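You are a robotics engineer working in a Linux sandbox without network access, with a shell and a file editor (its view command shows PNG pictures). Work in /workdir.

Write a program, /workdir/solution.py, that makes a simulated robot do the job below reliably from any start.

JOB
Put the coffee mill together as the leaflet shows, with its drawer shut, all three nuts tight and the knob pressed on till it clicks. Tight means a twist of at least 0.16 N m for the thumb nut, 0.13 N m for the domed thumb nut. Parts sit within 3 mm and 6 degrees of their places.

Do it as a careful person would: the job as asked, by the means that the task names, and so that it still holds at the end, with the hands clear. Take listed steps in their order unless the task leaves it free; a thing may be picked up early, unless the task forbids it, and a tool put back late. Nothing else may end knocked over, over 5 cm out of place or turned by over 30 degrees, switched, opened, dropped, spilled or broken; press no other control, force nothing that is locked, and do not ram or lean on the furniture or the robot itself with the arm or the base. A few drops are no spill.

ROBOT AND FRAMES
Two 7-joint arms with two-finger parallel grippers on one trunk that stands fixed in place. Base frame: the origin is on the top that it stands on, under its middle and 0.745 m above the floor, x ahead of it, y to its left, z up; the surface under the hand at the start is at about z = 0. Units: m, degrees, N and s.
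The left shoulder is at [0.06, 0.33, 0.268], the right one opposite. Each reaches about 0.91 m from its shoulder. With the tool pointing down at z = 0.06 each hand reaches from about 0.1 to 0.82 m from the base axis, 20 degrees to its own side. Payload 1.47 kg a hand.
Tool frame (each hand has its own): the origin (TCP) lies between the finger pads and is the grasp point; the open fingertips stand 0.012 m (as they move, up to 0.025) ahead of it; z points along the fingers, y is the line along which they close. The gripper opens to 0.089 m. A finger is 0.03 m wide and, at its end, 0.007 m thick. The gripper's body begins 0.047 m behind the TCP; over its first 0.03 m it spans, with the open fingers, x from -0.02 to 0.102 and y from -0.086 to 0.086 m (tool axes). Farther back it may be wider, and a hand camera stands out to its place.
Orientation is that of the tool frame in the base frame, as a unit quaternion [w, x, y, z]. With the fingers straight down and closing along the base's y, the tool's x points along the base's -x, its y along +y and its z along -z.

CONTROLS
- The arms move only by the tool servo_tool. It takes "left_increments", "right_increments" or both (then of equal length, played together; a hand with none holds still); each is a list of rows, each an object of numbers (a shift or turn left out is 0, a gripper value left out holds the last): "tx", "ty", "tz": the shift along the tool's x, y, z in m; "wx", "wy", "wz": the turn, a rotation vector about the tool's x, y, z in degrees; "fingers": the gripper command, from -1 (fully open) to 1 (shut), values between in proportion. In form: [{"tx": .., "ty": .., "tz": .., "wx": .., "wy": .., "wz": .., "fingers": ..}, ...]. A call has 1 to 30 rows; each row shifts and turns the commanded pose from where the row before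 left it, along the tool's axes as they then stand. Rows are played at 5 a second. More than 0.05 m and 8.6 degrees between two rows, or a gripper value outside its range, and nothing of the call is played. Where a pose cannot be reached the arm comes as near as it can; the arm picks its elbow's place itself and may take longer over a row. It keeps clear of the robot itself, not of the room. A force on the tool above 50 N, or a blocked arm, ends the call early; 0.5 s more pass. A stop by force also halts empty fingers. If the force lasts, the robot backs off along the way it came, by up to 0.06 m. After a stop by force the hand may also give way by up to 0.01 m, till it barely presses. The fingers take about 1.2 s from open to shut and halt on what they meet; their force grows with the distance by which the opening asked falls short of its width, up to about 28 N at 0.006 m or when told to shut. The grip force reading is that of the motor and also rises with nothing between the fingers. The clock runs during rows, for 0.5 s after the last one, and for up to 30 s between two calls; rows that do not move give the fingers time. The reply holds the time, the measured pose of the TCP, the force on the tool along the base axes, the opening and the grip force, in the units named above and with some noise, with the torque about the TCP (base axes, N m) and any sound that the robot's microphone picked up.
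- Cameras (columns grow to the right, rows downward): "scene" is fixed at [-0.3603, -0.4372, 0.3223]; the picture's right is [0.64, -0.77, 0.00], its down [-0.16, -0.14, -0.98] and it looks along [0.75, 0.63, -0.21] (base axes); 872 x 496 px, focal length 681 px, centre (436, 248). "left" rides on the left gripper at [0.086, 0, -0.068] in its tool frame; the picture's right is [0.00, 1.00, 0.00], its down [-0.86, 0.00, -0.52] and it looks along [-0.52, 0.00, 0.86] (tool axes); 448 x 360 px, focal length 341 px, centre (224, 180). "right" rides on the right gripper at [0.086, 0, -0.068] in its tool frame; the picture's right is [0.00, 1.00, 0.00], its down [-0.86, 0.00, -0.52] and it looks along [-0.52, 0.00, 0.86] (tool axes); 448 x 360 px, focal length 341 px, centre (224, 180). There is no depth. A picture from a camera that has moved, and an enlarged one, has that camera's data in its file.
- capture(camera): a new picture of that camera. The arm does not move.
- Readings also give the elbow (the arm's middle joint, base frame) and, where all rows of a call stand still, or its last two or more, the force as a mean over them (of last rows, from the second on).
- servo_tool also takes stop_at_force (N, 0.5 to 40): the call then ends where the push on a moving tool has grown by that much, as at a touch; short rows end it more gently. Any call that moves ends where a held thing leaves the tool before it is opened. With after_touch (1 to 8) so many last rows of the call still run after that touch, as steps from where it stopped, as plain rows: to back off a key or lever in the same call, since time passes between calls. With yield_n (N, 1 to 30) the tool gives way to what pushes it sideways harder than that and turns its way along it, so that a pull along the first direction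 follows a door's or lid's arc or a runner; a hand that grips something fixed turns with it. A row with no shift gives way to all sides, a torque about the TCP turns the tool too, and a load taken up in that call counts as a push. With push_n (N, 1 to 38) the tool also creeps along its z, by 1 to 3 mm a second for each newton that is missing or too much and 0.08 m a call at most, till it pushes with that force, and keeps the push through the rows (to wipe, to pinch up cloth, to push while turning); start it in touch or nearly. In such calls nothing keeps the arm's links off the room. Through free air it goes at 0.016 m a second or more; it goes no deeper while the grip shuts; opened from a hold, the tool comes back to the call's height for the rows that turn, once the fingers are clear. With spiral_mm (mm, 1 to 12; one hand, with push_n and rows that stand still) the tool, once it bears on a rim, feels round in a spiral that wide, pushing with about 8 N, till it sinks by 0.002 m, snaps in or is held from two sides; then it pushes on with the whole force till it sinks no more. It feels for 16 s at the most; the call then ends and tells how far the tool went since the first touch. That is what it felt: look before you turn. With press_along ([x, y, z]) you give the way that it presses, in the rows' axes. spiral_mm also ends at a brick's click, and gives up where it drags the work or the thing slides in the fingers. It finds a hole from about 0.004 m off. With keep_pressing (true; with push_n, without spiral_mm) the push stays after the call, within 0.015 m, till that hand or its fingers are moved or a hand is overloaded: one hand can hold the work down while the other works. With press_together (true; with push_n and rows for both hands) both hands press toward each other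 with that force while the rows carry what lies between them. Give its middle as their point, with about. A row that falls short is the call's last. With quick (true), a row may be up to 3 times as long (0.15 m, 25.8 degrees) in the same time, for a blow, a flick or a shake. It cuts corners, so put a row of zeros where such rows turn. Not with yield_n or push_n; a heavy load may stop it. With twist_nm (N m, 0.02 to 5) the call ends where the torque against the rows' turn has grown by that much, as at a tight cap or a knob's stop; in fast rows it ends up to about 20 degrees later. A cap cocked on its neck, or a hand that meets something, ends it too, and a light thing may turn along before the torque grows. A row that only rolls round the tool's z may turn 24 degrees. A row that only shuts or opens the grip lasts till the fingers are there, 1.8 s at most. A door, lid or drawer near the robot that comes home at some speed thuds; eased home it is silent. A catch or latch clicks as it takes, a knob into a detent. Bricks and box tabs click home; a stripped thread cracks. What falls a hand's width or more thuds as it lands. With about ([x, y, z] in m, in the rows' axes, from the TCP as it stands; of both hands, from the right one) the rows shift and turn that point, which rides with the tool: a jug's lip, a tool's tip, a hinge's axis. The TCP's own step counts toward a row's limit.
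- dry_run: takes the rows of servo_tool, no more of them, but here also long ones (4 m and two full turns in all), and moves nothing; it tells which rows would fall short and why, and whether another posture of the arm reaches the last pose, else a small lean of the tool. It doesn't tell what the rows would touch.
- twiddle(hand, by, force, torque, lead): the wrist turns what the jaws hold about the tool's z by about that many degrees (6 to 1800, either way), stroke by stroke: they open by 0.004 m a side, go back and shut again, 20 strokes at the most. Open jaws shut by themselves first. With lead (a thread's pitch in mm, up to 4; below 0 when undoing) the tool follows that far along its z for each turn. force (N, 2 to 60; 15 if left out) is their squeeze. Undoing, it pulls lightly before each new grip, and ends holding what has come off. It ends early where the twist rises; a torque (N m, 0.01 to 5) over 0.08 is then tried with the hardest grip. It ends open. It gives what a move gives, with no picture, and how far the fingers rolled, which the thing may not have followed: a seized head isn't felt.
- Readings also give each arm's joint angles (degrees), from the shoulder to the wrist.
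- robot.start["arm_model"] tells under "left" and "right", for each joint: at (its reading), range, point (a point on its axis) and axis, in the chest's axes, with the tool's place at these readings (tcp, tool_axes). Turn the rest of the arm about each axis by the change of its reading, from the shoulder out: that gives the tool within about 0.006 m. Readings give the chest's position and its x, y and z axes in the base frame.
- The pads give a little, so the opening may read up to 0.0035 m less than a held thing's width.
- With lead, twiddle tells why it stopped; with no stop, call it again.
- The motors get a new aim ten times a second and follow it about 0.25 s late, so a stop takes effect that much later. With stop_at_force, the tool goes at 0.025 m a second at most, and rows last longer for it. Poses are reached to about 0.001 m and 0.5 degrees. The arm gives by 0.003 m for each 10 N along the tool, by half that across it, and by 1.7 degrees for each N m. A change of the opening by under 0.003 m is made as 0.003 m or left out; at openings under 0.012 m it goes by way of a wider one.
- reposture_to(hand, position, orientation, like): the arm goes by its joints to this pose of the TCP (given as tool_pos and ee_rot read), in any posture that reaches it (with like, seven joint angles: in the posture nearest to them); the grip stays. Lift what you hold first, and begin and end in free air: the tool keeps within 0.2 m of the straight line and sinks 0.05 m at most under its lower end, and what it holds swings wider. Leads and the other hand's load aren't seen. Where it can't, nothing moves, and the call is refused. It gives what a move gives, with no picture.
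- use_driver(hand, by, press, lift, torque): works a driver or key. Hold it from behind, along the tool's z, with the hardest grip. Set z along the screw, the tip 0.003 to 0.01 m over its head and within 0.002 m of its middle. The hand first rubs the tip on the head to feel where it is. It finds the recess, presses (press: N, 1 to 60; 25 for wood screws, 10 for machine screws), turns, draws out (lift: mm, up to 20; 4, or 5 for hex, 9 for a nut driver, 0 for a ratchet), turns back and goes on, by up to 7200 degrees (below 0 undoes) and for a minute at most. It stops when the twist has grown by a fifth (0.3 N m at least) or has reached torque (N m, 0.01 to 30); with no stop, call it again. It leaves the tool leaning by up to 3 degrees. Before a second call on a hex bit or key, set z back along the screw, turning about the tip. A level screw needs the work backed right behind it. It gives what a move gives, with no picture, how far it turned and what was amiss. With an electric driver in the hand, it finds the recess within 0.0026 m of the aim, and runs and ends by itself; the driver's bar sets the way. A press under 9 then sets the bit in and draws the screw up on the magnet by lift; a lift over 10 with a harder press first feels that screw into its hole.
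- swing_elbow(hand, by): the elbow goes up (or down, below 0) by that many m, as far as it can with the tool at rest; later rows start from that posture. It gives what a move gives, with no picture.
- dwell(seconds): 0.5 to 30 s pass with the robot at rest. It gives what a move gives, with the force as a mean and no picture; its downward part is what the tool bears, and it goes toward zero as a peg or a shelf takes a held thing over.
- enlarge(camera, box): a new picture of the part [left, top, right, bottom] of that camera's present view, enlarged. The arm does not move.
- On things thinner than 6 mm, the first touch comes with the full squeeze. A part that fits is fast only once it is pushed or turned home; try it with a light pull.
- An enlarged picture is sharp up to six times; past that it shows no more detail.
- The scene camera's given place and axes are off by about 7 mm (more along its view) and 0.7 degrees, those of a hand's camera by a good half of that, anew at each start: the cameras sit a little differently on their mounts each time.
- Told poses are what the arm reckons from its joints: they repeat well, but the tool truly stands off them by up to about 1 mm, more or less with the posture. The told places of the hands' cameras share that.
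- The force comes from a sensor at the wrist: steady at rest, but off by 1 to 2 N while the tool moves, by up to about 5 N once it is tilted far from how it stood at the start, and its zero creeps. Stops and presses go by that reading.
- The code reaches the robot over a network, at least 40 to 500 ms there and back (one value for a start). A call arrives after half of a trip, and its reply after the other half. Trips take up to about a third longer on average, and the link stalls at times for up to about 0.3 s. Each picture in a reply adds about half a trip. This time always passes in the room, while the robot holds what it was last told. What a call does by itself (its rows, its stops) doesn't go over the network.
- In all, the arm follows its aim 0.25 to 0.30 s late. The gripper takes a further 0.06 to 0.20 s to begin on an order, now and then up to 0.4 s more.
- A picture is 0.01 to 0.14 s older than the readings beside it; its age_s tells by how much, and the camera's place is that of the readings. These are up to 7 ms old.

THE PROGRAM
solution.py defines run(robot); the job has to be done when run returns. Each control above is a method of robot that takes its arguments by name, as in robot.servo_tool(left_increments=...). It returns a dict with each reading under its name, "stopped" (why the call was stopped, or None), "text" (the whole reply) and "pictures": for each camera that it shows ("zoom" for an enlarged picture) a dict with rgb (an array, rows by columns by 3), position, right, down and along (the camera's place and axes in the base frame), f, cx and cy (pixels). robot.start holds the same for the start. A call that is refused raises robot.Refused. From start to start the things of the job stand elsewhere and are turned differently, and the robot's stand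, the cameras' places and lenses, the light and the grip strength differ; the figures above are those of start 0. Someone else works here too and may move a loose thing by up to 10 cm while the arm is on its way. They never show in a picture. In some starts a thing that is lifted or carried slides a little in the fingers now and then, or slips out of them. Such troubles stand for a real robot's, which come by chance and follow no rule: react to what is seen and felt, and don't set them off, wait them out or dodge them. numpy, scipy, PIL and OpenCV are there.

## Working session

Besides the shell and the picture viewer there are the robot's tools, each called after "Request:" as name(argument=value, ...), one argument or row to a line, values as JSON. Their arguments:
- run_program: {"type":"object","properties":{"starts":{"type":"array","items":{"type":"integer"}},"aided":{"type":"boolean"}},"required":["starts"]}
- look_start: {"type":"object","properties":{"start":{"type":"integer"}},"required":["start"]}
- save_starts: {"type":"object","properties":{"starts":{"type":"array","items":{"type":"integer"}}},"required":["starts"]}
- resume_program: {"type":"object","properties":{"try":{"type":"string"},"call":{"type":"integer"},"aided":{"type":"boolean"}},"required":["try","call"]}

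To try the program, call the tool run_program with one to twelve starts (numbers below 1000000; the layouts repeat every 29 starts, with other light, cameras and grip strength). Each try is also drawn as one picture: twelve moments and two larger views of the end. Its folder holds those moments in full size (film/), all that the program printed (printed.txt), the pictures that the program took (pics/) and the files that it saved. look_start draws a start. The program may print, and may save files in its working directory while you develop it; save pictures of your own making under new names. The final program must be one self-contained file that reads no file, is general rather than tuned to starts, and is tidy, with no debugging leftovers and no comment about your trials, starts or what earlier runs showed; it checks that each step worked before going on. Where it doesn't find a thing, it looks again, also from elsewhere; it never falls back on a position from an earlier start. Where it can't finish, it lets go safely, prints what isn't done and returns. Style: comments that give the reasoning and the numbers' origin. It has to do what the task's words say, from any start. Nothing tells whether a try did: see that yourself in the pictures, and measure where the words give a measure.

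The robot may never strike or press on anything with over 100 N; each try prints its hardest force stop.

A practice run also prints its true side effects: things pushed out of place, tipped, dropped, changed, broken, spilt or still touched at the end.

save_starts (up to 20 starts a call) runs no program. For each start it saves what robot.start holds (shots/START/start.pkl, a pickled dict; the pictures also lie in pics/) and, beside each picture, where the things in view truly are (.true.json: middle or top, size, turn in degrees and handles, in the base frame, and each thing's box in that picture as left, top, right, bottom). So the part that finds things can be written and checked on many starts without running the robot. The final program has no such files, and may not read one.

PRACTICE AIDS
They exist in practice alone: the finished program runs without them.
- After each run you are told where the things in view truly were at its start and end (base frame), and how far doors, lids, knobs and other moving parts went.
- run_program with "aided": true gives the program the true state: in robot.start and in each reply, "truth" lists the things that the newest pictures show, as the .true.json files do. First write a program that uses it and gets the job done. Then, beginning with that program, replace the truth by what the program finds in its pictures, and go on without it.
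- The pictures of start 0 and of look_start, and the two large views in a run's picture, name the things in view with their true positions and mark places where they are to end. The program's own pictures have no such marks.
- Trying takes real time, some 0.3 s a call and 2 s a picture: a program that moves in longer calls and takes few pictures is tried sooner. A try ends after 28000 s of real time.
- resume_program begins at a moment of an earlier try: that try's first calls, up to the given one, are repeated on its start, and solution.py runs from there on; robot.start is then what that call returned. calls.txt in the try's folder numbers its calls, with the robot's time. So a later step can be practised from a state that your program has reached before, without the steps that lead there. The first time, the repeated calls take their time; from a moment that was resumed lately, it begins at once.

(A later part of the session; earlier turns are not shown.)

```bash
cd /workdir && cat src/e_find.py
```

```text
# ---------------------------------------------------------------------------------------------
# Finding things: colour suggests spots, a scan of the edges suggests poses there, and the pose
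# that the pictures bear out best after fitting is taken.
# ---------------------------------------------------------------------------------------------
TABLE = ((60, 660), (-540, 660))  # the x and y that are searched: what the two hands reach
GRID = 4.0
CELLS = np.stack(np.meshgrid(*(np.arange(a, b, GRID) for a, b in TABLE), 0, indexing="ij"), -1)[:, :, 0]


def best_views(pictures, point, blockers, count=4):
    """The pictures that show the point unhidden and most centrally."""
    around = point + 12.0 * np.array([X, -X, Y, -Y, Z])
    ranked = [(-p.shows(around, blockers).sum() + norm((p.project(point) - p.size / 2) / p.size), p) for p in pictures]
    return [p for rank, p in sorted(ranked, key=lambda r: r[0])[:count] if rank < -1]


def stuff_maps(pictures, height, blockers):
    """What the pictures say each cell of the table is made of, if it lies at that height."""
    points = (CELLS + height * Z).reshape(-1, 3)
    total, count = np.zeros((len(points), len(STUFFS)), np.float32), np.full(len(points), 0.5, np.float32)
    for picture in pictures:
        seen = picture.shows(points, blockers)
        total[seen] += picture.stuff_at(points[seen])
        count[seen] += 1
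    return (total / count[:, None]).reshape(*CELLS.shape[:2], -1)


def anchor(shape):
    """The middle of a shape's coloured faces, which is what the maps show of it."""
    return shape.skin[shape.stuff != "wood"].mean(0)


def spots(shape, levels, count):
    """Where the maps hold the shape's colours, in its size, with other colours round about."""
    half = int(shape.radius / GRID) + 8
    coloured, merit = shape.stuff != "wood", 0
    for spin in np.arange(0, shape.period or 1, 15):
        flat = apply(turn(Z, spin), shape.skin - anchor(shape))[:, :2]
        i, j = np.clip(np.rint(flat / GRID).astype(int) + half, 0, 2 * half).T
        stencils = {}
        for stuff in set(shape.stuff[coloured]):
            inside = np.zeros((2 * half + 1,) * 2, np.float32)
            inside[i[shape.stuff == stuff], j[shape.stuff == stuff]] = 1
            around = cv2.dilate(inside, np.ones((9, 9))) - cv2.dilate(inside, np.ones((3, 3)))
            stencils[STUFFS.index(stuff)] = np.sqrt(inside.sum()) * (inside / inside.sum() - around / around.sum())
        for maps in levels:
            merit = np.maximum(merit, sum(cv2.filter2D(maps[..., k], -1, s) for k, s in stencils.items()))
    # Parts lie on wood, so a spot amid cloth or beyond the table's edge counts for less.
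    nearby = cv2.blur(levels[0], (2 * half + 5,) * 2)
    merit = merit * (nearby[..., 0] + 0.02) / (nearby.sum(-1) + 0.02)
    peaks = np.argwhere((merit == ndimage.maximum_filter(merit, 9)) & (merit > 0.1 * merit.max()))
    peaks = peaks[np.argsort(-merit[tuple(peaks.T)])[:count]]
    return peaks * GRID + [TABLE[0][0], TABLE[1][0]]


def attitudes(shape, least, most):
    """The ways a shape may be turned, with its axis between so many degrees off the vertical."""
    step = np.clip(560 / shape.radius, 6, 24)  # about 10 mm at its far end
    spins = np.arange(0, shape.period, step) if shape.period else [0]
    tilt_step = 20 if shape.period else step
    for tilt in np.linspace(least, most, int(np.ceil((most - least) / tilt_step)) + 1):
        count = max(1, round(360 * np.sin(np.radians(tilt)) / tilt_step))
        for bearing, spin in itertools.product(np.arange(count) * 360 / count, spins):
            yield turn(Z, bearing) @ turn(Y, tilt) @ turn(Z, spin - bearing)


def lowest(shape, pose):
    return float((shape.points @ pose[2, :3]).min() + pose[2, 3])


def tilt_of(pose):
    return angle(pose[:3, 2], Z)


def guesses(shape, spot, pictures, tilts, blockers, reach=15.0, heights=(0, 19), count=4):
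    """The likeliest poses of a shape that rests near the spot, on the table or on a board."""
    within = np.clip(shape.radius / 16, 1.8, 5)
    shifts = lattice(1.4 * within, (-reach, reach), (-reach, reach), heights)
    found = []
    for pose in attitudes(shape, *tilts):
        x, y, _ = apply(pose, anchor(shape))
        pose = shift(spot[0] - x, spot[1] - y, -lowest(shape, pose)) @ pose
        merit = scan(shape, pose, shifts, pictures, within, blockers)
        found.append((merit.max(), shift(shifts[merit.argmax()]) @ pose))
    found.sort(key=lambda f: -f[0])
    return [pose for _, pose in found[:count]]


def belief(shape, pose, pictures, blockers):
    """How well edges and colours bear a pose out: true ones get over 0.5, false ones well under."""
    if lowest(shape, pose) < -4:
        return 0.0
    colour = min(1.0, colour_match(shape, pose, pictures, blockers) / 0.4)
    return agreement(shape, pose, pictures, blockers) * colour


def settle(shape, poses, pictures, blockers, slack=None):
    """Fits the shape from each of the poses, and gives the best belief with its pose."""
    reaches = (5, 3.5, 2.5, 2, 1.5, 1.2, 0.8, 0.6)[0 if shape.radius > 40 else 2:]
    fitted = [fit(shape, pose, pictures, reaches, slack, blockers) for pose in poses]
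    return max(((belief(shape, pose, pictures, blockers), pose) for pose in fitted), key=lambda f: f[0])


FLAT = (10, 10, 1, 0.2, 0.2, 10)  # slack for what stands flat on the table


def find_flat(shape, pictures, blockers, spins, count):
    """For big things that colour doesn't give away: poses from a scan of the whole table, the best first."""
    shifts = lattice(11, *((a - 360, b - 360) for a, b in TABLE), (0, 0))
    poses = [shift(360, 360) @ turn(Z, spin) for spin in spins]
    merit = np.array([scan(shape, pose, shifts, pictures, 7, most=50) for pose in poses])
    found = []
    for _ in range(count):
        turned, moved = np.unravel_index(merit.argmax(), merit.shape)
        alike = np.abs(wrap(np.subtract(spins, spins[turned]), 180)) < 40
        merit[np.ix_(alike, norm(shifts - shifts[moved], axis=1) < 100)] = -1
        pose = fit(shape, shift(shifts[moved]) @ poses[turned], pictures, (9, 6, 4), FLAT, blockers)
        # Long edges fit anywhere along their length, so it is slid both ways till the others fit too.
        for axis in (0, 1, 0):
            slides = np.outer(np.arange(-180, 181, 3), pose[:3, axis])
            pose = shift(slides[scan(shape, pose, slides, pictures, 3, blockers, 200).argmax()]) @ pose
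        pose = fit(shape, pose, pictures, (5, 3, 2, 1.5), FLAT, blockers)
        found.append((agreement(shape, pose, pictures, blockers, 1.0), pose))
    return sorted(found, key=lambda f: -f[0])


def overlap(shape, pose, solids):
    """How deep the shape would reach into other things."""
    points = apply(pose, shape.skin)
    return -min((other.distance(apply(inv(at), points)).min() for other, at in solids), default=0.0)


def ribs_up(ring, pictures):
    """Whether the ribs inside the burr ring, which belong in its lower half, are in the upper one."""
    t = np.radians(np.arange(0, 360, 1.5))
    ripples = []
    for z in (8, 20):
        points, steps = apply(ring, np.c_[18.6 * np.cos(t), 18.6 * np.sin(t), np.full(len(t), z)]), [0.0]
        for picture in pictures:
            seen = picture.shows(points, [(RING, ring)])
            grey = sample(log_colour(picture.rgb)[..., 0], picture.project(points)[None])[0]
            steps += list(np.abs(grey - (np.roll(grey, 4) + np.roll(grey, -4)) / 2)[seen])
        ripples.append(np.median(steps))
    return ripples[1] > 1.5 * ripples[0]


def recognise(shape, spot, pictures, tilts, blockers, heights=(0, 19)):
    """The belief in the shape's best pose near that spot, and that pose."""
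    if not pictures:
        return 0.0, None
    reach = 15 if shape.radius < 50 else 22
    sure, pose = settle(shape, guesses(shape, spot, pictures, tilts, blockers, reach, heights), pictures, blockers)
    if shape in (RING, BRIDGE, WHEEL):
        # Their outlines are the same either way up, and only for the ring does it matter.
        over = shift(shape.middle) @ turn(X, 180) @ shift(-shape.middle)
        pose = pose @ over if tilt_of(pose) > 90 else pose
        pose = pose @ over if shape is RING and ribs_up(pose, pictures) else pose
    return (sure if overlap(shape, pose, blockers) < 4 else 0.0), pose


def footprint(shape, pose, margin):
    """The cells of the table that a thing covers."""
    cells = np.rint((apply(pose, shape.skin)[:, :2] - CELLS[0, 0, :2]) / GRID).astype(int)
    cells = cells[((cells >= 0) & (cells < CELLS.shape[:2])).all(1)]
    free = np.ones(CELLS.shape[:2], np.uint8)
    free[tuple(cells.T)] = 0
    return cv2.distanceTransform(free, cv2.DIST_L2, 3) * GRID <= margin


class Thing:
    def __init__(self, name, shape, pose=None, sites=()):
        self.name, self.shape, self.pose, self.sites = name, shape, pose, sites
        self.due = None      # its place in the mill's frame, once it is on the mill
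        self.done = False    # whether its step is finished and checked
        self.missed_at = None
        self.shifted = False  # whether it has just been set down upright in the open
        self.failures = []   # the tool poses (with their hands) at which taking or fitting it failed

    @property
    def middle(self):
        return apply(self.pose, self.shape.middle)

    def lose(self):
        self.missed_at, self.pose, self.due = self.middle, None, None


class Scene:
    """What is known to stand where."""

    SURE = 0.55  # in close pictures, true poses get 0.6 to 0.9, and a wrong shape hardly 0.5

    def __init__(self, parts, shoulders):
        self.case, self.leaflet = Thing("case", CASE), Thing("leaflet", LEAFLET)
        self.parts, self.boards = parts, []
        self.fixtures = [Thing("robot", FOOT, np.eye(4))] + [Thing("robot", ARM_BASE, shift(*s[:2])) for s in shoulders]
        self.bare = np.zeros(CELLS.shape[:2], bool)

    def blockers(self, *but):
        things = (self.case, self.leaflet, *self.fixtures, *self.parts)
        return [(t.shape, t.pose) for t in things if t.pose is not None and t not in but]

    def solids(self, *but):
        wall = [] if self.leaflet.pose is None else [(WALL, shift(self.leaflet.pose[0, 3] + LEAFLET_DEPTH))]
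        return self.blockers(*but) + [(t.shape, t.pose) for t in self.boards] + wall

    @property
    def mill(self):
        return [self.case] + [part for part in self.parts if part.due is not None]

    def move_mill(self, pose):
        for part in self.mill[1:]:
            part.pose = pose @ inv(self.case.pose) @ part.pose
        self.case.pose = pose

    def find_case(self, pictures):
        best = (0.35, None)
        for spot in spots(CASE, [stuff_maps(pictures, CASE_TOP, ())], 4):
            views = best_views(pictures, np.r_[spot, CASE_TOP], (), 5)
            if views and best[0] < self.SURE:
                poses = guesses(CASE, spot, views, (0, 0), (), 28, (CASE.low[2],) * 2, 8)
                best = max(best, settle(CASE, poses, views, (), FLAT), key=lambda f: f[0])
        if best[1] is not None:
            self.move_mill(best[1])
        return best[1] is not None

    def find_surroundings(self, pictures):
        sure, pose = find_flat(LEAFLET, pictures, self.blockers(self.leaflet), range(-24, 25, 3), 4)[0]
        if sure < 0.3:
            raise Setback("the leaflet wasn't found")
        self.leaflet.pose = pose
        blockers, self.boards, tops = self.blockers(), [], [HOLDER, BATTENS]
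        for sure, pose in find_flat(BOARD, pictures, blockers, range(-90, 90, 6), 10):
            if tops and sure > 0.35 and all(norm(pose[:2, 3] - board.pose[:2, 3]) > 235 for board in self.boards):
                # What stands on a board tells which of the two it is, and which way round.
                kinds = [(top, pose @ turn(Z, spin)) for top in tops for spin in (0, 180)]
                top, pose = max(kinds, key=lambda kind: agreement(*kind, pictures, blockers, 1.5))
                tops.remove(top)
                self.boards += [Thing("board", BOARD, pose), Thing("stand", top, pose)]
        # Cloth, the room beyond the table and whatever wasn't seen don't look like wood.  Thin streaks are glare.
        other = cv2.blur(stuff_maps(pictures, 5, blockers)[..., STUFFS.index("wood")], (3, 3)) < 0.4
        self.bare = ~ndimage.binary_opening(other, np.ones((6, 6))) & (CELLS[..., 0] < self.leaflet.pose[0, 3] + 60)

    def find_parts(self, pictures, look_closer):
        """Looks for the parts whose places aren't known.

        What stands upright and plain to see is taken first, which leaves few spots for the rest.
        """
        levels = [stuff_maps(pictures, height, self.blockers()) for height in (8, 20, 32)]

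        def account_for(shape, pose):
            for maps in levels:
                maps[footprint(shape, pose, 8)] = 0

        for blocker in self.blockers():
            account_for(*blocker)
        for tilts, count in (((0, 0), 3), ((0, 40), 5), ((50, 180), 3)):
            for part in sorted((p for p in self.parts if p.pose is None), key=lambda p: -p.shape.radius):
                shape = part.shape
                # A round part has few ways to lie, so all of them are tried early.
                ways = (0, 180) if not shape.period and (shape.radius < 30 or tilts[1]) else tilts
                for spot in spots(shape, levels, count):
                    blockers, point = self.blockers(), np.r_[spot, 15]
                    if not tilts[1]:
                        sure, pose = recognise(shape, spot, best_views(pictures, point, blockers), ways, blockers)
                        if sure < 0.5:
                            continue
                        point = apply(pose, shape.middle)
                    sure, pose = recognise(shape, spot, look_closer(point, shape.radius + 14), ways, blockers)
                    trace("candidate", part.name, spot, ways, round(sure, 2))
                    if sure > self.SURE:
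                        part.pose = pose
                        account_for(shape, pose)
                        self.bare |= footprint(shape, pose, 10)
                        break

    def free_spots(self, part, keep_off):
        """Level places on bare wood with room for the part and a hand, the nearest first."""
        def covered(solids, margin):
            return np.any([footprint(*solid, margin) for solid in solids] or [~self.bare & self.bare], axis=0)

        on_board = covered([(t.shape, t.pose) for t in self.boards], 6)
        level = ndimage.binary_erosion(on_board, iterations=3) | ~on_board
        big = [solid for solid in self.blockers(part) if solid[0].radius > 90] + keep_off
        small = [solid for solid in self.solids(part) if solid[0] is not BOARD]
        room = GRID * ndimage.distance_transform_edt(np.pad(self.bare & level & ~covered(small, 8) & ~covered(big, 50), 1))
        lack = np.maximum(part.shape.radius + 40 - room[1:-1, 1:-1], 0)
        cost = np.where(lack < 35, lack / 10, np.inf) + norm(CELLS - part.middle, axis=-1) / 200
        cost += norm(CELLS - self.case.pose[:3, 3], axis=-1) / 200
        found = []
        while len(found) < 3 and cost.min() < np.inf:
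            cell = np.unravel_index(cost.argmin(), cost.shape)
            found.append(CELLS[cell] + on_board[cell] * BOARD_TOP * Z)
            cost[norm(CELLS - CELLS[cell], axis=-1) < 110] = np.inf
        return found
```

```bash
cd /workdir && cat src/f_grip.py
```

```text
# ---------------------------------------------------------------------------------------------
# Choosing a grip that suits both where a part lies and where it is to go.
# ---------------------------------------------------------------------------------------------
class Site:
    """Where pads can bear on a part: along a line `band` long, on two sides `width` apart.

    The pose lies midway, with y across the pads and z along the line, down through the part.
    """

    def __init__(self, at, width, band, cost=0.0):
        self.pose, self.width, self.band, self.cost = at @ DOWN, width, band, cost

    def grips(self, lean):
        """Tool poses in the part's frame, with their costs.  Deep and central grips hold best."""
        line = np.linspace(-0.5, 0.5, 21) * self.band
        across, along = line * np.sin(np.radians(lean)), line * np.cos(np.radians(lean))
        for x, depth in itertools.product((0, -6, 6, -10, 10), (3.5, 5, 6.5, 8.5, 11, 15, 20)):
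            covered = self.band * np.mean((np.abs(x - across) < 14) & (depth - along > PAD_END))
            if covered > min(4.0, 0.55 * self.band):
                cost = 2 * max(0.0, 1 - covered / min(self.band, 16)) + 0.5 * (x / 10) ** 2 + (3 / depth) ** 2
                yield self.cost + cost, self.pose @ turn(Y, lean) @ shift(-x, 0, depth - tip_ahead(self.width))


class Seat:
    """Where a part is to go: poses on a base that are all as good, and the way in as shifts from them.

    The base is looked at from the first place on that way.
    """

    def __init__(self, base, places, way, rest=0.0, beside=()):
        """`rest` is how far above its place the part comes to rest, if it must then be screwed or pressed.

        `beside` are other things that the places depend on.
        """
        self.base, self.places, self.rest, self.beside = base, places, rest, beside
        self.way = [shift(step) for step in np.array(way, float)]

    def pose(self, index, step=np.eye(4)):
        return self.base.pose @ step @ shift(z=self.rest) @ self.places[index]

    def sweep(self, index, points, step):
        """Where points (in the part's frame) pass on the way in."""
        way = [self.pose(index, at) for at in (*self.way, np.eye(4))]
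        return np.vstack([apply(p, points) for a, b in zip(way, way[1:]) for p in between(a, b, step)])


def any_way_round(pose):
    return [pose @ turn(Z, spin) for spin in range(0, 360, 15)]


Plan = collections.namedtuple("Plan", "cost hand start grip width spread index")
STAND_OFF = 45.0  # the hand comes in along its fingers from that far back
SEATED = 3.0      # a part that stops within that of its place has got there; on a rim it stops 5 mm short or more


def feeling_round(shape):
    """The shifts and turns with which a part that bears on a rim is tried.

    With play and chamfers, each try covers about 1 mm round it.  A long part is also turned by as much at its ends.
    """
    for radius, bearings in ((1.2, (90, 270, 0, 180)), (2.2, (45, 225, 135, 315, 90, 270, 0, 180))):
        for bearing in bearings:
            yield radius * turn(Z, bearing)[:3, 0], 0.0
        for sign in (1, -1) if shape.period else ():
            yield np.zeros(3), sign * np.degrees(radius / shape.radius)


def tightness(least):
    """The cost of passing that near to something.  Things are located to about 0.5 mm."""
    return np.inf if least < 1.0 else (max(0.0, 4.5 - least) / 2.5) ** 2


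def room_to_grip(tool, width, own, solids):
    """The cost, and how much wider than the part the fingers should be as they come or go."""
    cost = tightness(gap(apply(tool, hull(round(width + 2))), solids, 5))
    if cost == np.inf:
        return np.inf, 0
    choices = []
    for spread, penalty in ((14, 0.0), (8, 0.4)):
        points = hull(round(min(width + spread, FULL_OPEN)))
        sweep = np.vstack([apply(tool @ shift(z=-back), points) for back in (0, 6, 14, 26, STAND_OFF)])
        choices.append((max(cost, tightness(gap(sweep, solids + [own], 5))) + penalty, spread))
        if choices[-1][0] <= cost + 0.4:
            break
    return min(choices)


def best_plan(scene, hands, part, seat, most=16.0):
    """The best way to take the part and bring it to the seat without letting go, if one costs under `most`."""
    shape, solids, loose = part.shape, scene.solids(part), scene.blockers(part, *scene.mill)
    # With its y level, a round part that lies offers a grip in which both fingers are equally high.
    starts = [part.pose] if shape.period else any_way_round(part.pose @ turn(Z, heading(part.pose[2, :2])))
    places = [seat.pose(index) for index in range(len(seat.places))]
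    free = [i for i in range(len(places)) if gap(seat.sweep(i, shape.skin[:700], 8) + 4 * Z, loose) > 2]

    def picking_room(index, grip, width):
        return room_to_grip(starts[index] @ grip, width, (shape, starts[index]), solids)

    def placing_room(index, grip, width):
        room, _ = room_to_grip(places[index] @ grip, width, (shape, places[index]), solids)
        if room < np.inf:
            room = max(room, tightness(gap(seat.sweep(index, apply(grip, hull(round(width))), 12), solids, 5)))
        return room, 0

    def ranked(hand, grip, poses, indices):
        """Each option as (cost, whether room is counted in, index).  What has failed before is shunned."""
        def cost(tool):
            near = [apart(tool, pose) for failed, pose in part.failures if failed is hand]
            return hand.strain(tool) + 2.0 * sum(far < 40 and turned < 25 for far, turned in near)

        return sorted(option for i in indices if (option := (cost(poses[i] @ grip), False, i))[0] < np.inf)

    def offers():
        for hand in hands:
            if hand.part is part:
                grip = inv(hand.hold)
                yield hand, "held", 0.0, grip, hand.gripped, [(0.0, True, 0)], ranked(hand, grip, places, free)
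                return
        for hand, site, lean in itertools.product(hands, part.sites, range(-165, 181, 15)):
            rough = site.pose @ turn(Y, lean) @ shift(z=-15)
            picking = ranked(hand, rough, starts, range(len(starts)))
            placing = picking and ranked(hand, rough, places, free)
            for kind, (cost, grip) in enumerate(site.grips(lean) if placing else ()):
                yield hand, (site, lean, kind), cost, grip, site.width, list(picking), list(placing)

    queue, order, sifted, rooms = [], itertools.count(), set(), {("held", 0, 0): (0, 0)}

    def enqueue(offer):
        if offer[-1] and offer[-2]:
            heapq.heappush(queue, (offer[2] + offer[-1][0][0] + offer[-2][0][0], next(order), offer))

    for offer in offers():
        enqueue(offer)
    # Room is costly to work out, so it is only added to whatever is cheapest so far.
    while queue and queue[0][0] < most and len(rooms) < 4000:
        total, _, offer = heapq.heappop(queue)
        hand, key, _, grip, width, *ends = offer
        if (hand, key) not in sifted:
            sifted.add((hand, key))
            for options, poses in zip(ends[key == "held":], (starts, places)[key == "held":]):
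                hit = collide([poses[i] @ grip for _, _, i in options], sketch(round(width + 2)), solids)
                options[:] = itertools.compress(options, ~hit)
            if key == "held" or all(ends) and shape.distance(apply(grip, hull(round(width + 2)))).min() > 0.2:
                enqueue(offer)
            continue
        (_, picked, start), (_, placed, index) = (options[0] for options in ends)
        if picked and placed:
            return Plan(total, hand, starts[start], grip, width, rooms[key, 0, start][1], index)
        end = int(not placed)
        strain, _, index = ends[end].pop(0)
        if (key, end, index) not in rooms:
            rooms[key, end, index] = (picking_room, placing_room)[end](index, grip, width)
        room = rooms[key, end, index][0]
        poses = (places[index], seat.pose(index, seat.way[0])) if end else (starts[index],)
        if room < np.inf and all(hand.plain_posture(pose @ grip) is not None for pose in poses):
            bisect.insort(ends[end], (strain + room, True, index))
        enqueue(offer)
    return None


def kit():
    """The parts in the leaflet's order, each with the places where it can be gripped."""
    def across(at, width, band):
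        return [Site(at @ turn(Z, spin), width, band) for spin in (0, 180)]

    def round_by(radius, low, high, cost=0.0):
        return [Site(shift(z=(low + high) / 2), 2 * radius, high - low, cost)]

    return [
        Thing("drawer", DRAWER, sites=[site for x in (20, 30, 45) for site in across(shift(x, 0, 24), 56, 18)]),
        Thing("spindle", SPINDLE, sites=round_by(4.9, 66, 88) + round_by(4.9, 46, 68, 0.3)),
        Thing("burr ring", RING, sites=round_by(23, 17, 27)),
        # The hopper is wider than the fingers open.  Flat pads on its curved wall stay 5.2 mm apart.
        Thing("hopper", HOPPER, sites=across(shift(0, 43.4, 38), 5.2, 8) + round_by(27, 0, 13, 1.0)),
        Thing("bridge bar", BRIDGE, sites=across(shift(z=3.9) @ turn(Z, 90), 22, 7.8)),
        *(Thing("thumb nut", NUT, sites=round_by(11.6, 4, 14)) for _ in range(2)),
        *(Thing("half lid", LID, sites=[Site(at, 13.8, 9) for at in any_way_round(shift(27, 0, 20.5))]) for _ in range(2)),
        Thing("notched wheel", WHEEL, sites=round_by(16.6, 0, 11.8)),
        Thing("crank", CRANK, sites=across(shift(29, 0, 7.4), 11.6, 7)),
        Thing("domed nut", DOME, sites=round_by(10.6, 0, 12)),
        Thing("knob", KNOB, sites=round_by(13.4, 15, 28))]
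```

```bash
cd /workdir && cat src/g_work.py
```

```text
# ---------------------------------------------------------------------------------------------
# The two hands in the scene: getting about, looking, picking up and putting down.
# ---------------------------------------------------------------------------------------------
class Bench:
    def __init__(self, robot):
        readings = dict(robot.start)
        self.hands = [Hand(robot, name, readings) for name in ("right", "left")]
        self.scene = Scene(kit(), [hand.shoulder for hand in self.hands])

    def other(self, hand):
        return self.hands[hand is self.hands[0]]

    def hand_for(self, point):
        """The hand on whose side of the case the point lies."""
        return self.hands[int(point[1] > self.scene.case.pose[1, 3])]

    def round_about(self, hand, *but):
        return self.scene.solids(hand.part, *but) + self.other(hand).solids()

    # ---- getting about ----

    def routes(self, hand, goal):
        """Ways to the goal, the lower ones first: straight up, by the joints through some postures, and straight down.

        Long straight moves would wind the spare joint up little by little, till the arm sticks.
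        """
        start = hand.pose
        lowest_top = min(start[2, 3], goal[2, 3])
        if norm(start[:2, 3] - goal[:2, 3]) > 130:
            # On a long way a load keeps above the cloths, and an empty hand above all that may have been moved.
            lowest_top = max(lowest_top, 120) if hand.part else 200
        for unwind, top in itertools.product((False, True), lowest_top + np.array([0, 30, 65, 110, 160, 220, 290])):
            up, over = (shift(z=max(0.0, top - pose[2, 3])) @ pose for pose in (start, goal))
            first, last = hand.joints.solve(up, hand.read("joint angles")), hand.plain_posture(over)
            if first is not None and last is not None:
                # With the upper arm upright, the first and third joints can undo each other.
                upright = [[first[0] + k * first[2], 0, (1 - k) * first[2], 100, 0, 80, first[6]] for k in (0, 1)]
                yield up, np.array([first, *upright * unwind, last]), over

    def travel(self, hand, goal):
        """Takes the hand, with what it holds, to the goal by the first way that is free."""
        points, solids, ends = hand.points(), self.round_about(hand), (hand.pose, goal)
        room = [gap(apply(end, points), solids) for end in ends]

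        def free(pose):
            # Close to the ends the way can't be wider than it is there.
            away = [norm(pose[:2, 3] - end[:2, 3]) + 2 * apart(pose, end)[1] for end in ends]
            need = min(20, *(min(r - 1, r / 2, 5) + 0.3 * a for r, a in zip(room, away))) - 0.5
            return gap(apply(pose, points), solids, need + 1) > need

        far, turned = apart(*ends)
        if far < 130 and turned < 20 and all(map(free, between(*ends, 15))) and hand.reaches(goal):
            return hand.move(goal, 25.0)
        refusals = 0
        for up, postures, over in self.routes(hand, goal):
            across = [hand.joints.forward(a + t * (b - a)) for a, b in zip(postures, postures[1:])
                      for t in np.linspace(0, 1, int(norm(b - a) / 4) + 2)]
            if refusals < 4 and all(map(free, between(hand.pose, up, 18) + across + between(over, goal, 18))):
                if apart(hand.pose, up)[0] > 3:
                    hand.move(up, 25.0 if hand.part else 40.0)
                if not all(map(hand.reposture, postures[1:])):
                    refusals += 1
                    trace("refused", postures)
                elif apart(hand.pose, goal)[0] < 3:
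                    return None
                elif hand.reaches(goal):
                    return self.descend(hand, goal)
                else:
                    break
        raise Setback(f"the {hand.name} hand has no free way")

    def descend(self, hand, goal):
        """The last of the way down is felt, since something may have been moved there."""
        low = np.clip(130 - apply(goal, hand.points())[:, 2].min(), 0, (hand.pose - goal)[2, 3])
        low *= low > 10
        if (hand.pose - goal)[2, 3] > low + 3:
            hand.move(shift(z=low) @ goal, 25.0 if hand.part else 40.0)
        if low and hand.feel(goal, 8.0, 5.0):
            hand.move(shift(z=max(0.0, 200 - hand.pose[2, 3])) @ hand.pose, 25.0)
            raise Obstructed(f"the {hand.name} hand met something on its way down")

    def park(self, hand):
        if apart(hand.pose, hand.parking)[0] > 20:
            self.travel(hand, hand.parking)

    # ---- looking ----

    def view(self, hand, target, distance, bearing, pitch, unlike=(), blockers=()):
        """Brings the camera about so far from the target, from another side than the pictures `unlike`."""
        self.park(self.other(hand))
        options = []
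        for farther, round_by, steeper in itertools.product((0, 50, -40), range(-180, 180, 20), (0, -14, 14)):
            tool = camera_pose(target, distance + farther, bearing + round_by, pitch + steeper)
            eye = (tool @ CAMERA)[:3, 3]
            cost = 0.6 * hand.strain(tool) + (round_by / 70) ** 2 + (steeper / 20) ** 2 + (farther / 70) ** 2
            cost += sum((max(0, 38 - angle(eye - target, p.eye - target)) / 9) ** 2 for p in unlike)
            options.append((cost, tool, eye))
        options = [option for option in sorted(options, key=lambda o: o[0])[:60] if option[0] < np.inf]
        around = target + 12.0 * np.array([X, -X, Y, -Y, Z])

        def hidden(eye):
            return sum(shape.hides(apply(inv(at), around), apply(inv(at), eye)).sum() for shape, at in blockers)

        tries = 0
        for _, tool, _ in sorted(options, key=lambda o: o[0] + hidden(o[2])):
            if tries < 8 and gap(apply(tool, hand.points()), self.scene.solids(hand.part), 30) > 25:
                try:
                    return self.travel(hand, tool)
                except Setback:
                    tries += 1
        raise Setback(f"the {hand.name} hand finds no place to look from")

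    def look_closer(self, point, radius, hand=None, blockers=None):
        """Enlarged pictures of the point from two sides, one from each for every radius given."""
        hand, pictures, radii = hand or self.hand_for(point), [], np.atleast_1d(radius)
        blockers = self.scene.blockers() if blockers is None else blockers
        for _ in range(2):
            bearing = twist_of(hand.pose)
            self.view(hand, point, max(250, 2.6 * radii[0]), bearing, 59, pictures[:1], blockers)
            pictures += [hand.look(point, r) for r in radii]
        return pictures

    def look_sideways(self, hand, shots):
        """Pictures (target, radius) from where the hand is and from either side, without turning it.

        Seen like this, what is left of the camera's error is the same for a part and for its seat.
        """
        home, pictures = hand.pose, [[hand.look(*shot)] for shot in shots]
        points, solids = hand.points(), self.round_about(hand)
        for aside in (1, -1):
            for offset in ((0, 50, -10), (0, 45, -45), (-30, 30, -40), (30, 20, -50)):
                goal = home @ shift(*np.multiply(offset, (1, aside, 1)))
                way = np.vstack([apply(pose, points) for pose in between(hand.pose, goal, 15)[1:]])
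                if hand.stretch(goal) > 195 and gap(way, solids) > 6:
                    hand.move(goal)
                    for series, shot in zip(pictures, shots):
                        series.append(hand.look(*shot))
                    break
        self.travel(hand, home)
        return pictures

    def survey(self, distance=340, pitch=75, rows=(230, 450)):
        """Whole pictures of all the table within reach, each hand taking its side."""
        pictures = {}
        for hand, columns in zip(self.hands, ((-370, -230, -90, 50), (520, 380, 240, 100))):
            pictures[hand] = []
            for i, y in enumerate(columns):
                for x in rows[::1 if i % 2 else -1]:
                    target = np.array([x, y, 0.0])
                    bearing = heading(target - hand.shoulder) + 45 * hand.side
                    self.view(hand, target, distance, hand.side * max(0, hand.side * bearing), pitch)
                    pictures[hand].append(hand.look())
        return pictures

    def get_bearings(self):
        """Surveys the table and finds out how the hands' cameras sit."""
        pictures, tips = self.survey(), {}
        for hand in self.hands[::-1]:
            hand.wood = wood_colour(pictures[hand])
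            self.view(hand, np.array([230.0, 90.0, 0.0]), 380, 30 * hand.side, 59)
            shots = [hand.look(apply(hand.pose, (0, y, 0)), 27) for y in (-48, 48)]
            hand.open_to(30)
            hand.wait(0.2)
            shots.append(hand.look(apply(hand.pose, (0, 0, 10)), 30))
            hand.open_to(FULL_OPEN)
            tips[hand] = [(pose, picture) for picture in shots for _, pose in picture.blockers]
            for picture in shots:
                picture.blockers = []
            hand.mount = rough_mount(tips[hand])
            for picture in pictures[hand]:
                picture.wood = hand.wood
                picture.set_mount(hand.mount)
        everything = sum(pictures.values(), [])
        if not self.scene.find_case(everything):
            raise Setback("the case wasn't found")
        for hand in self.hands:
            top, of_case = apply(self.scene.case.pose, (0, 0, CASE_TOP)), []
            for distance, bearing, pitch in ((230, 0, 59), (370, 0, 70), (330, 70, 50), (270, 140, 70)):
                self.view(hand, top, distance, hand.side * bearing, pitch)
                of_case.append(hand.look(top, 120))
            self.scene.case.pose, hand.mount = calibrate(hand.mount, self.scene.case.pose, of_case, tips[hand])
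            trace("mount", hand.name, hand.mount[:3, 3], rotvec(hand.mount), self.scene.case.pose[:3, 3], agreement(CASE, self.scene.case.pose, of_case))
            for picture in pictures[hand]:
                picture.set_mount(hand.mount)
        self.scene.find_surroundings(everything)
        self.scene.find_parts(everything, self.look_closer)

    def look_on_mill(self, part, point):
        """Looks for a part that has come to lie on the mill: at that point, and where its colours show."""
        shape, blockers, top = part.shape, self.scene.blockers(), apply(self.scene.case.pose, 110 * Z)
        pictures = self.look_closer(top, 105, blockers=[])
        self.measure_case(pictures)
        levels = [stuff_maps(pictures, height, blockers) for height in (CASE_TOP + 8, 115, 138)]
        for maps in levels:
            maps[~footprint(CASE, self.scene.case.pose, 10)] = 0
        for spot in (point[:2], *spots(shape, levels, 3)):
            sure, pose = recognise(shape, spot, pictures, (0, 40 if shape.period else 180), blockers, (60, 160))
            trace("on mill", part.name, spot, round(sure, 2), show=(pictures, [(shape, pose)]))
            if sure > 0.5:
                part.pose = pose
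                return True
        return False

    def look_for(self, thing, point):
        """Finds a part, or the case, that isn't where it was: first round that point, then all over the table."""
        scene = self.scene
        hand = next((hand for hand in self.hands if hand.part), self.hand_for(point))
        over_mill = thing is not scene.case and norm(point[:2] - scene.case.pose[:2, 3]) < 130 and point[2] > 60
        for survey in (None, (340, 75, (230, 450)), (400, 62, (190, 490))):
            pictures = [] if not survey else sum(self.survey(*survey).values(), [])
            for _ in range(0 if survey else 3):
                self.view(hand, point * [1, 1, 0], 400, twist_of(hand.pose), 72, pictures)
                pictures.append(hand.look())
            if thing is scene.case and scene.find_case(pictures):
                return
            if over_mill and not survey and self.look_on_mill(thing, point):
                return
            scene.find_parts(pictures, self.look_closer)
            if thing is not scene.case and thing.pose is not None:
                return
        raise Lost(f"the {thing.name} is nowhere to be seen")

    def measure(self, part, pictures, slack=None):
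        """Fits a resting part anew.  A tilt too small to be told from none is taken as none."""
        shape, blockers = part.shape, self.scene.blockers(part)
        pose = fit(shape, part.pose, pictures, (4, 3, 2, 1.5, 1.2, 0.8, 0.6), slack, blockers)
        if tilt_of(pose) < max(1.2, 80 / shape.radius):
            pose = spun(pose, apply(pose, shape.middle), swing(pose[:3, 2], Z))
            pose = fit(shape, pose, pictures, (0.8, 0.6, 0.5), (5, 5, 5, 0.01, 0.01, 10), blockers)
        sure = agreement(shape, pose, pictures, blockers)
        if not shape.period:
            # Any turn of a round part on its axis is an accident of the fit.
            pose[:3, :3] = (turn(swing(part.pose[:3, 2], pose[:3, 2])) @ part.pose)[:3, :3]
        return sure, pose

    def measure_case(self, pictures, *but):
        """Fits the case anew, and with it all that is on it.  Tells whether it is still about where it was."""
        scene = self.scene
        blockers = scene.blockers(scene.case, *but)
        pose = fit(CASE, scene.case.pose, pictures, (6, 4, 3, 2, 1.2, 0.8, 0.6), (5, 5, 2, 0.1, 0.1, 3), blockers)
        sure = agreement(CASE, pose, pictures, blockers)
        trace("case", round(sure, 2), (pose - scene.case.pose)[:3, 3], rotvec(pose @ inv(scene.case.pose))[2], show=(pictures, [(CASE, pose)]))
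        if sure > 0.45:
            scene.move_mill(pose)
        return sure > 0.45

    def look_at_mill(self, hand, focus, radius):
        """Measures the case from where the hand is, and gives enlarged pictures of the focus."""
        top = apply(self.scene.case.pose, CASE_TOP * Z)
        wide, close = self.look_sideways(hand, [(top, 110), (focus, radius)])
        if not self.measure_case(wide, hand.part) and not self.measure_case(self.look_closer(top, 110, hand, []), hand.part):
            self.look_for(self.scene.case, top)
            raise Setback("the case has moved")
        return close

    # ---- picking up ----

    def pick(self, part, plan):
        hand, shape, part.pose = plan.hand, part.shape, plan.start
        trace("plan", part.name, plan.hand.name, round(plan.cost, 1), "tilt", round(angle((part.pose @ plan.grip)[:3, 2], -Z)), "grip", plan.grip[:3, 3], plan.spread)
        part.failures.append((hand, part.pose @ plan.grip))
        self.park(self.other(hand))
        self.travel(hand, part.pose @ plan.grip @ shift(z=-STAND_OFF))
        hand.open_to(plan.width + plan.spread)
        pictures, = self.look_sideways(hand, [(part.middle, shape.radius + 8)])
        sure, pose = self.measure(part, pictures)
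        trace("before pick", round(sure, 2), apply(pose, shape.middle) - part.middle, round(tilt_of(pose), 1), show=(pictures, [(shape, pose)]))
        tool = pose @ plan.grip
        far, turned = apart(tool, part.pose @ plan.grip)
        part.pose = pose
        if sure < 0.45:
            part.lose()
        if sure < 0.45 or far > 6 or turned > 10:
            part.failures.pop()
            raise Setback(f"the {part.name} isn't where it was")
        hand.move(tool @ shift(z=-STAND_OFF), step=15.0)
        blocked = hand.feel(tool, 6.0, 5.0)
        if not blocked or apart(hand.pose, tool)[0] < 2:
            hand.align(hand.pose @ shift(z=-0.7) if blocked else tool)
            hand.open_to(0)
            hand.wait(0.2)
        trace("gripped", blocked, hand.opening, plan.width, hand.read("wrist_force"))
        # The pads give by up to 3.5 mm.
        if not max(plan.width - 4.5, 0.4) < hand.opening < plan.width + 2.5:
            hand.open_to(plan.width + plan.spread)
            hand.move(hand.pose @ shift(z=-STAND_OFF), step=15.0)
            raise Setback(f"the grip on the {part.name} failed")
        # The shutting fingers draw the part to their middle.
        hand.hold = shift(y=-(inv(hand.pose) @ tool)[1, 3]) @ inv(hand.pose) @ pose
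        hand.part, hand.gripped = part, hand.opening
        hand.last_seen = self.see_in_hand(hand, hand.hold, slack=(2, 1, 2, 3, 6, 3))
        part.failures.pop()
        hand.move(shift(z=20) @ hand.pose, step=8.0)

    def see_in_hand(self, hand, near, search=False, slack=(2, 0.2, 2, 0.5, 6, 1)):
        """The belief in the held part's pose as the hand's camera shows it, and that pose in the tool frame.

        Between flat pads a part can only slide in their plane, and swing round the line across them.
        """
        shape = hand.part.shape
        picture = hand.look(apply(hand.pose @ near, shape.middle), shape.radius + 10)
        tool = picture.tool
        picture.blockers = fingers(tool, hand.opening) + self.scene.blockers(hand.part)
        starts = [tool @ near]
        if search:
            shifts = lattice(1.5, (-12, 12), (0, 0), (-6, 15)) @ tool[:3, :3].T
            swung = [spun(starts[0], apply(tool, 18 * Z), by * tool[:3, 1]) for by in range(-18, 19, 6)]
            merits = [scan(shape, pose, shifts, [picture], 1.2) for pose in swung]
            starts += [shift(shifts[merits[i].argmax()]) @ swung[i] for i in np.argsort(-np.max(merits, 1))[:4]]
        poses = [fit(shape, pose, [picture], (2.5, 1.5, 1, 0.6, 0.4, 0.3), slack, (), tool[:3, :3]) for pose in starts]
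        # A big swing needs good evidence.
        sure, pose = max(((agreement(shape, pose, [picture]), pose) for pose in poses),
                         key=lambda found: found[0] - apart(found[1], starts[0])[1] / 150)
        change = inv(tool) @ pose @ inv(near)
        trace("in hand", round(sure, 2), apply(change, apply(near, shape.middle)) - apply(near, shape.middle), rotvec(change), show=([picture], [(shape, pose)]))
        return sure, inv(tool) @ pose

    def slide_seen(self, hand):
        """The belief and the pose that the camera gives for the held part, if that has slid in the fingers."""
        sure_before, before = hand.last_seen
        sure, seen = self.see_in_hand(hand, before)
        if sure < 0.85 * sure_before:
            sure, seen = self.see_in_hand(hand, before, search=True)
        centre = shift(hand.part.shape.middle)
        far, turned = apart(seen @ centre, before @ centre)
        # One picture places a part to about 0.7 mm and 1.5 degrees.
        return (sure, seen) if (far > 1.8 or turned > 4) and sure > 0.65 * sure_before else None

    def has_slid(self, hand):
        """Tells whether the held part has slid in the fingers, and allows for it."""
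        slid = self.slide_seen(hand)
        if slid:
            hand.hold, hand.last_seen = slid[1] @ inv(hand.last_seen[1]) @ hand.hold, slid
            hand.part.pose = hand.pose @ hand.hold
        return bool(slid)

    # ---- putting down ----

    def hover(self, hand, seat, index):
        """Brings the held part to the start of the seat's way, and measures both."""
        def go():
            self.travel(hand, seat.pose(index, seat.way[0]) @ inv(hand.hold))

        go()
        if self.has_slid(hand):
            go()
        if seat.base not in self.scene.mill:
            return
        close = self.look_at_mill(hand, seat.pose(index)[:3, 3], hand.part.shape.radius + 12)
        for thing in (seat.base, *seat.beside):
            slack, blockers = (1, 1, 1, 0.01, 0.01, 2 if thing.shape in (CRANK, BRIDGE) else 0.01), self.scene.blockers(thing, hand.part)
            pose = fit(thing.shape, thing.pose, close, (2.5, 1.5, 1, 0.6, 0.4), slack, blockers)
            trace("base", thing.name, round(agreement(thing.shape, pose, close, blockers), 2), (pose - thing.pose)[:3, 3], rotvec(pose @ inv(thing.pose))[2], show=(close, [(thing.shape, pose)]))
            if thing is self.scene.case:
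                self.scene.move_mill(pose)
            thing.pose = pose
        self.has_slid(hand)

    def lower(self, hand, seat, index):
        """Lowers the held part on to its seat by feel."""
        shape = hand.part.shape

        def tool(step=np.eye(4)):
            return seat.pose(index, step) @ inv(hand.hold)

        def short():
            return (hand.pose - tool())[2, 3]

        def rise():
            hand.move(shift(z=max(0.0, (tool(seat.way[0]) - hand.pose)[2, 3])) @ hand.pose, 8.0)

        for doubt in (True, False):
            hand.align(tool(seat.way[0]))
            met = hand.feel(tool(seat.way[-1]), 4.0, 5.0)
            if doubt and self.slide_seen(hand):
                # Down here the mill hides much of the part, and there is no room to set it right.
                rise()
                self.has_slid(hand)
                continue
            if not met:
                hand.align(tool(seat.way[-1]))
                met = hand.feel(shift(z=-4) @ tool(), 4.0, 3.0)
            trace("fed", met, (hand.pose - tool())[:3, 3])
            break
        if seat.base not in self.scene.mill:
            return
        for count, (aside, round_by) in enumerate(feeling_round(shape)):
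            if short() < SEATED:
                return
            hand.move(shift(z=2.5) @ hand.pose)
            if count % 6 == 0 and self.slide_seen(hand):
                break
            there = shift(aside) @ spun(tool(), apply(seat.pose(index), shape.middle), round_by * Z)
            hand.align(shift(z=short()) @ there)
            hand.feel(shift(z=-4) @ there, 4.0, 2.0)
            trace("felt round", aside, round_by, (hand.pose - tool())[:3, 3], hand.read("wrist_force"))
        else:
            hand.part.failures += [(hand, tool())] * (short() > SEATED)
        if short() > SEATED:
            rise()
            raise Setback(f"the {hand.part.name} doesn't go on")

    def let_go(self, hand):
        part, tool = hand.part, hand.pose
        _, spread = room_to_grip(tool, hand.gripped, (part.shape, part.pose), self.scene.solids(part))
        hand.part = None
        hand.open_to(hand.gripped + (spread or 7))
        hand.move(tool @ shift(z=-STAND_OFF), step=12.0)

    def resting_plan(self, part, keep_off):
        """A seat on the table and a plan for it: upright if that can be done, or else on its side."""
        table, spots_free = Thing("table", None, np.eye(4)), self.scene.free_spots(part, keep_off)
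        sideways = [turn(axis, 90) for axis in ((Y, -Y, X, -X) if part.shape.period else (Y,))]
        for attitudes in ([np.eye(4)], sideways):
            resting = [shift(z=-lowest(part.shape, pose)) @ pose for pose in attitudes]
            places = [shift(spot) @ spin @ shift(-apply(pose, part.shape.middle) * [1, 1, 0]) @ pose
                      for spot in spots_free for spin in any_way_round(np.eye(4)) for pose in resting]
            seat = Seat(table, places, [(0, 0, 35), (0, 0, 6)])
            plan = best_plan(self.scene, self.hands, part, seat)
            if plan:
                return seat, plan
        return None, None
```

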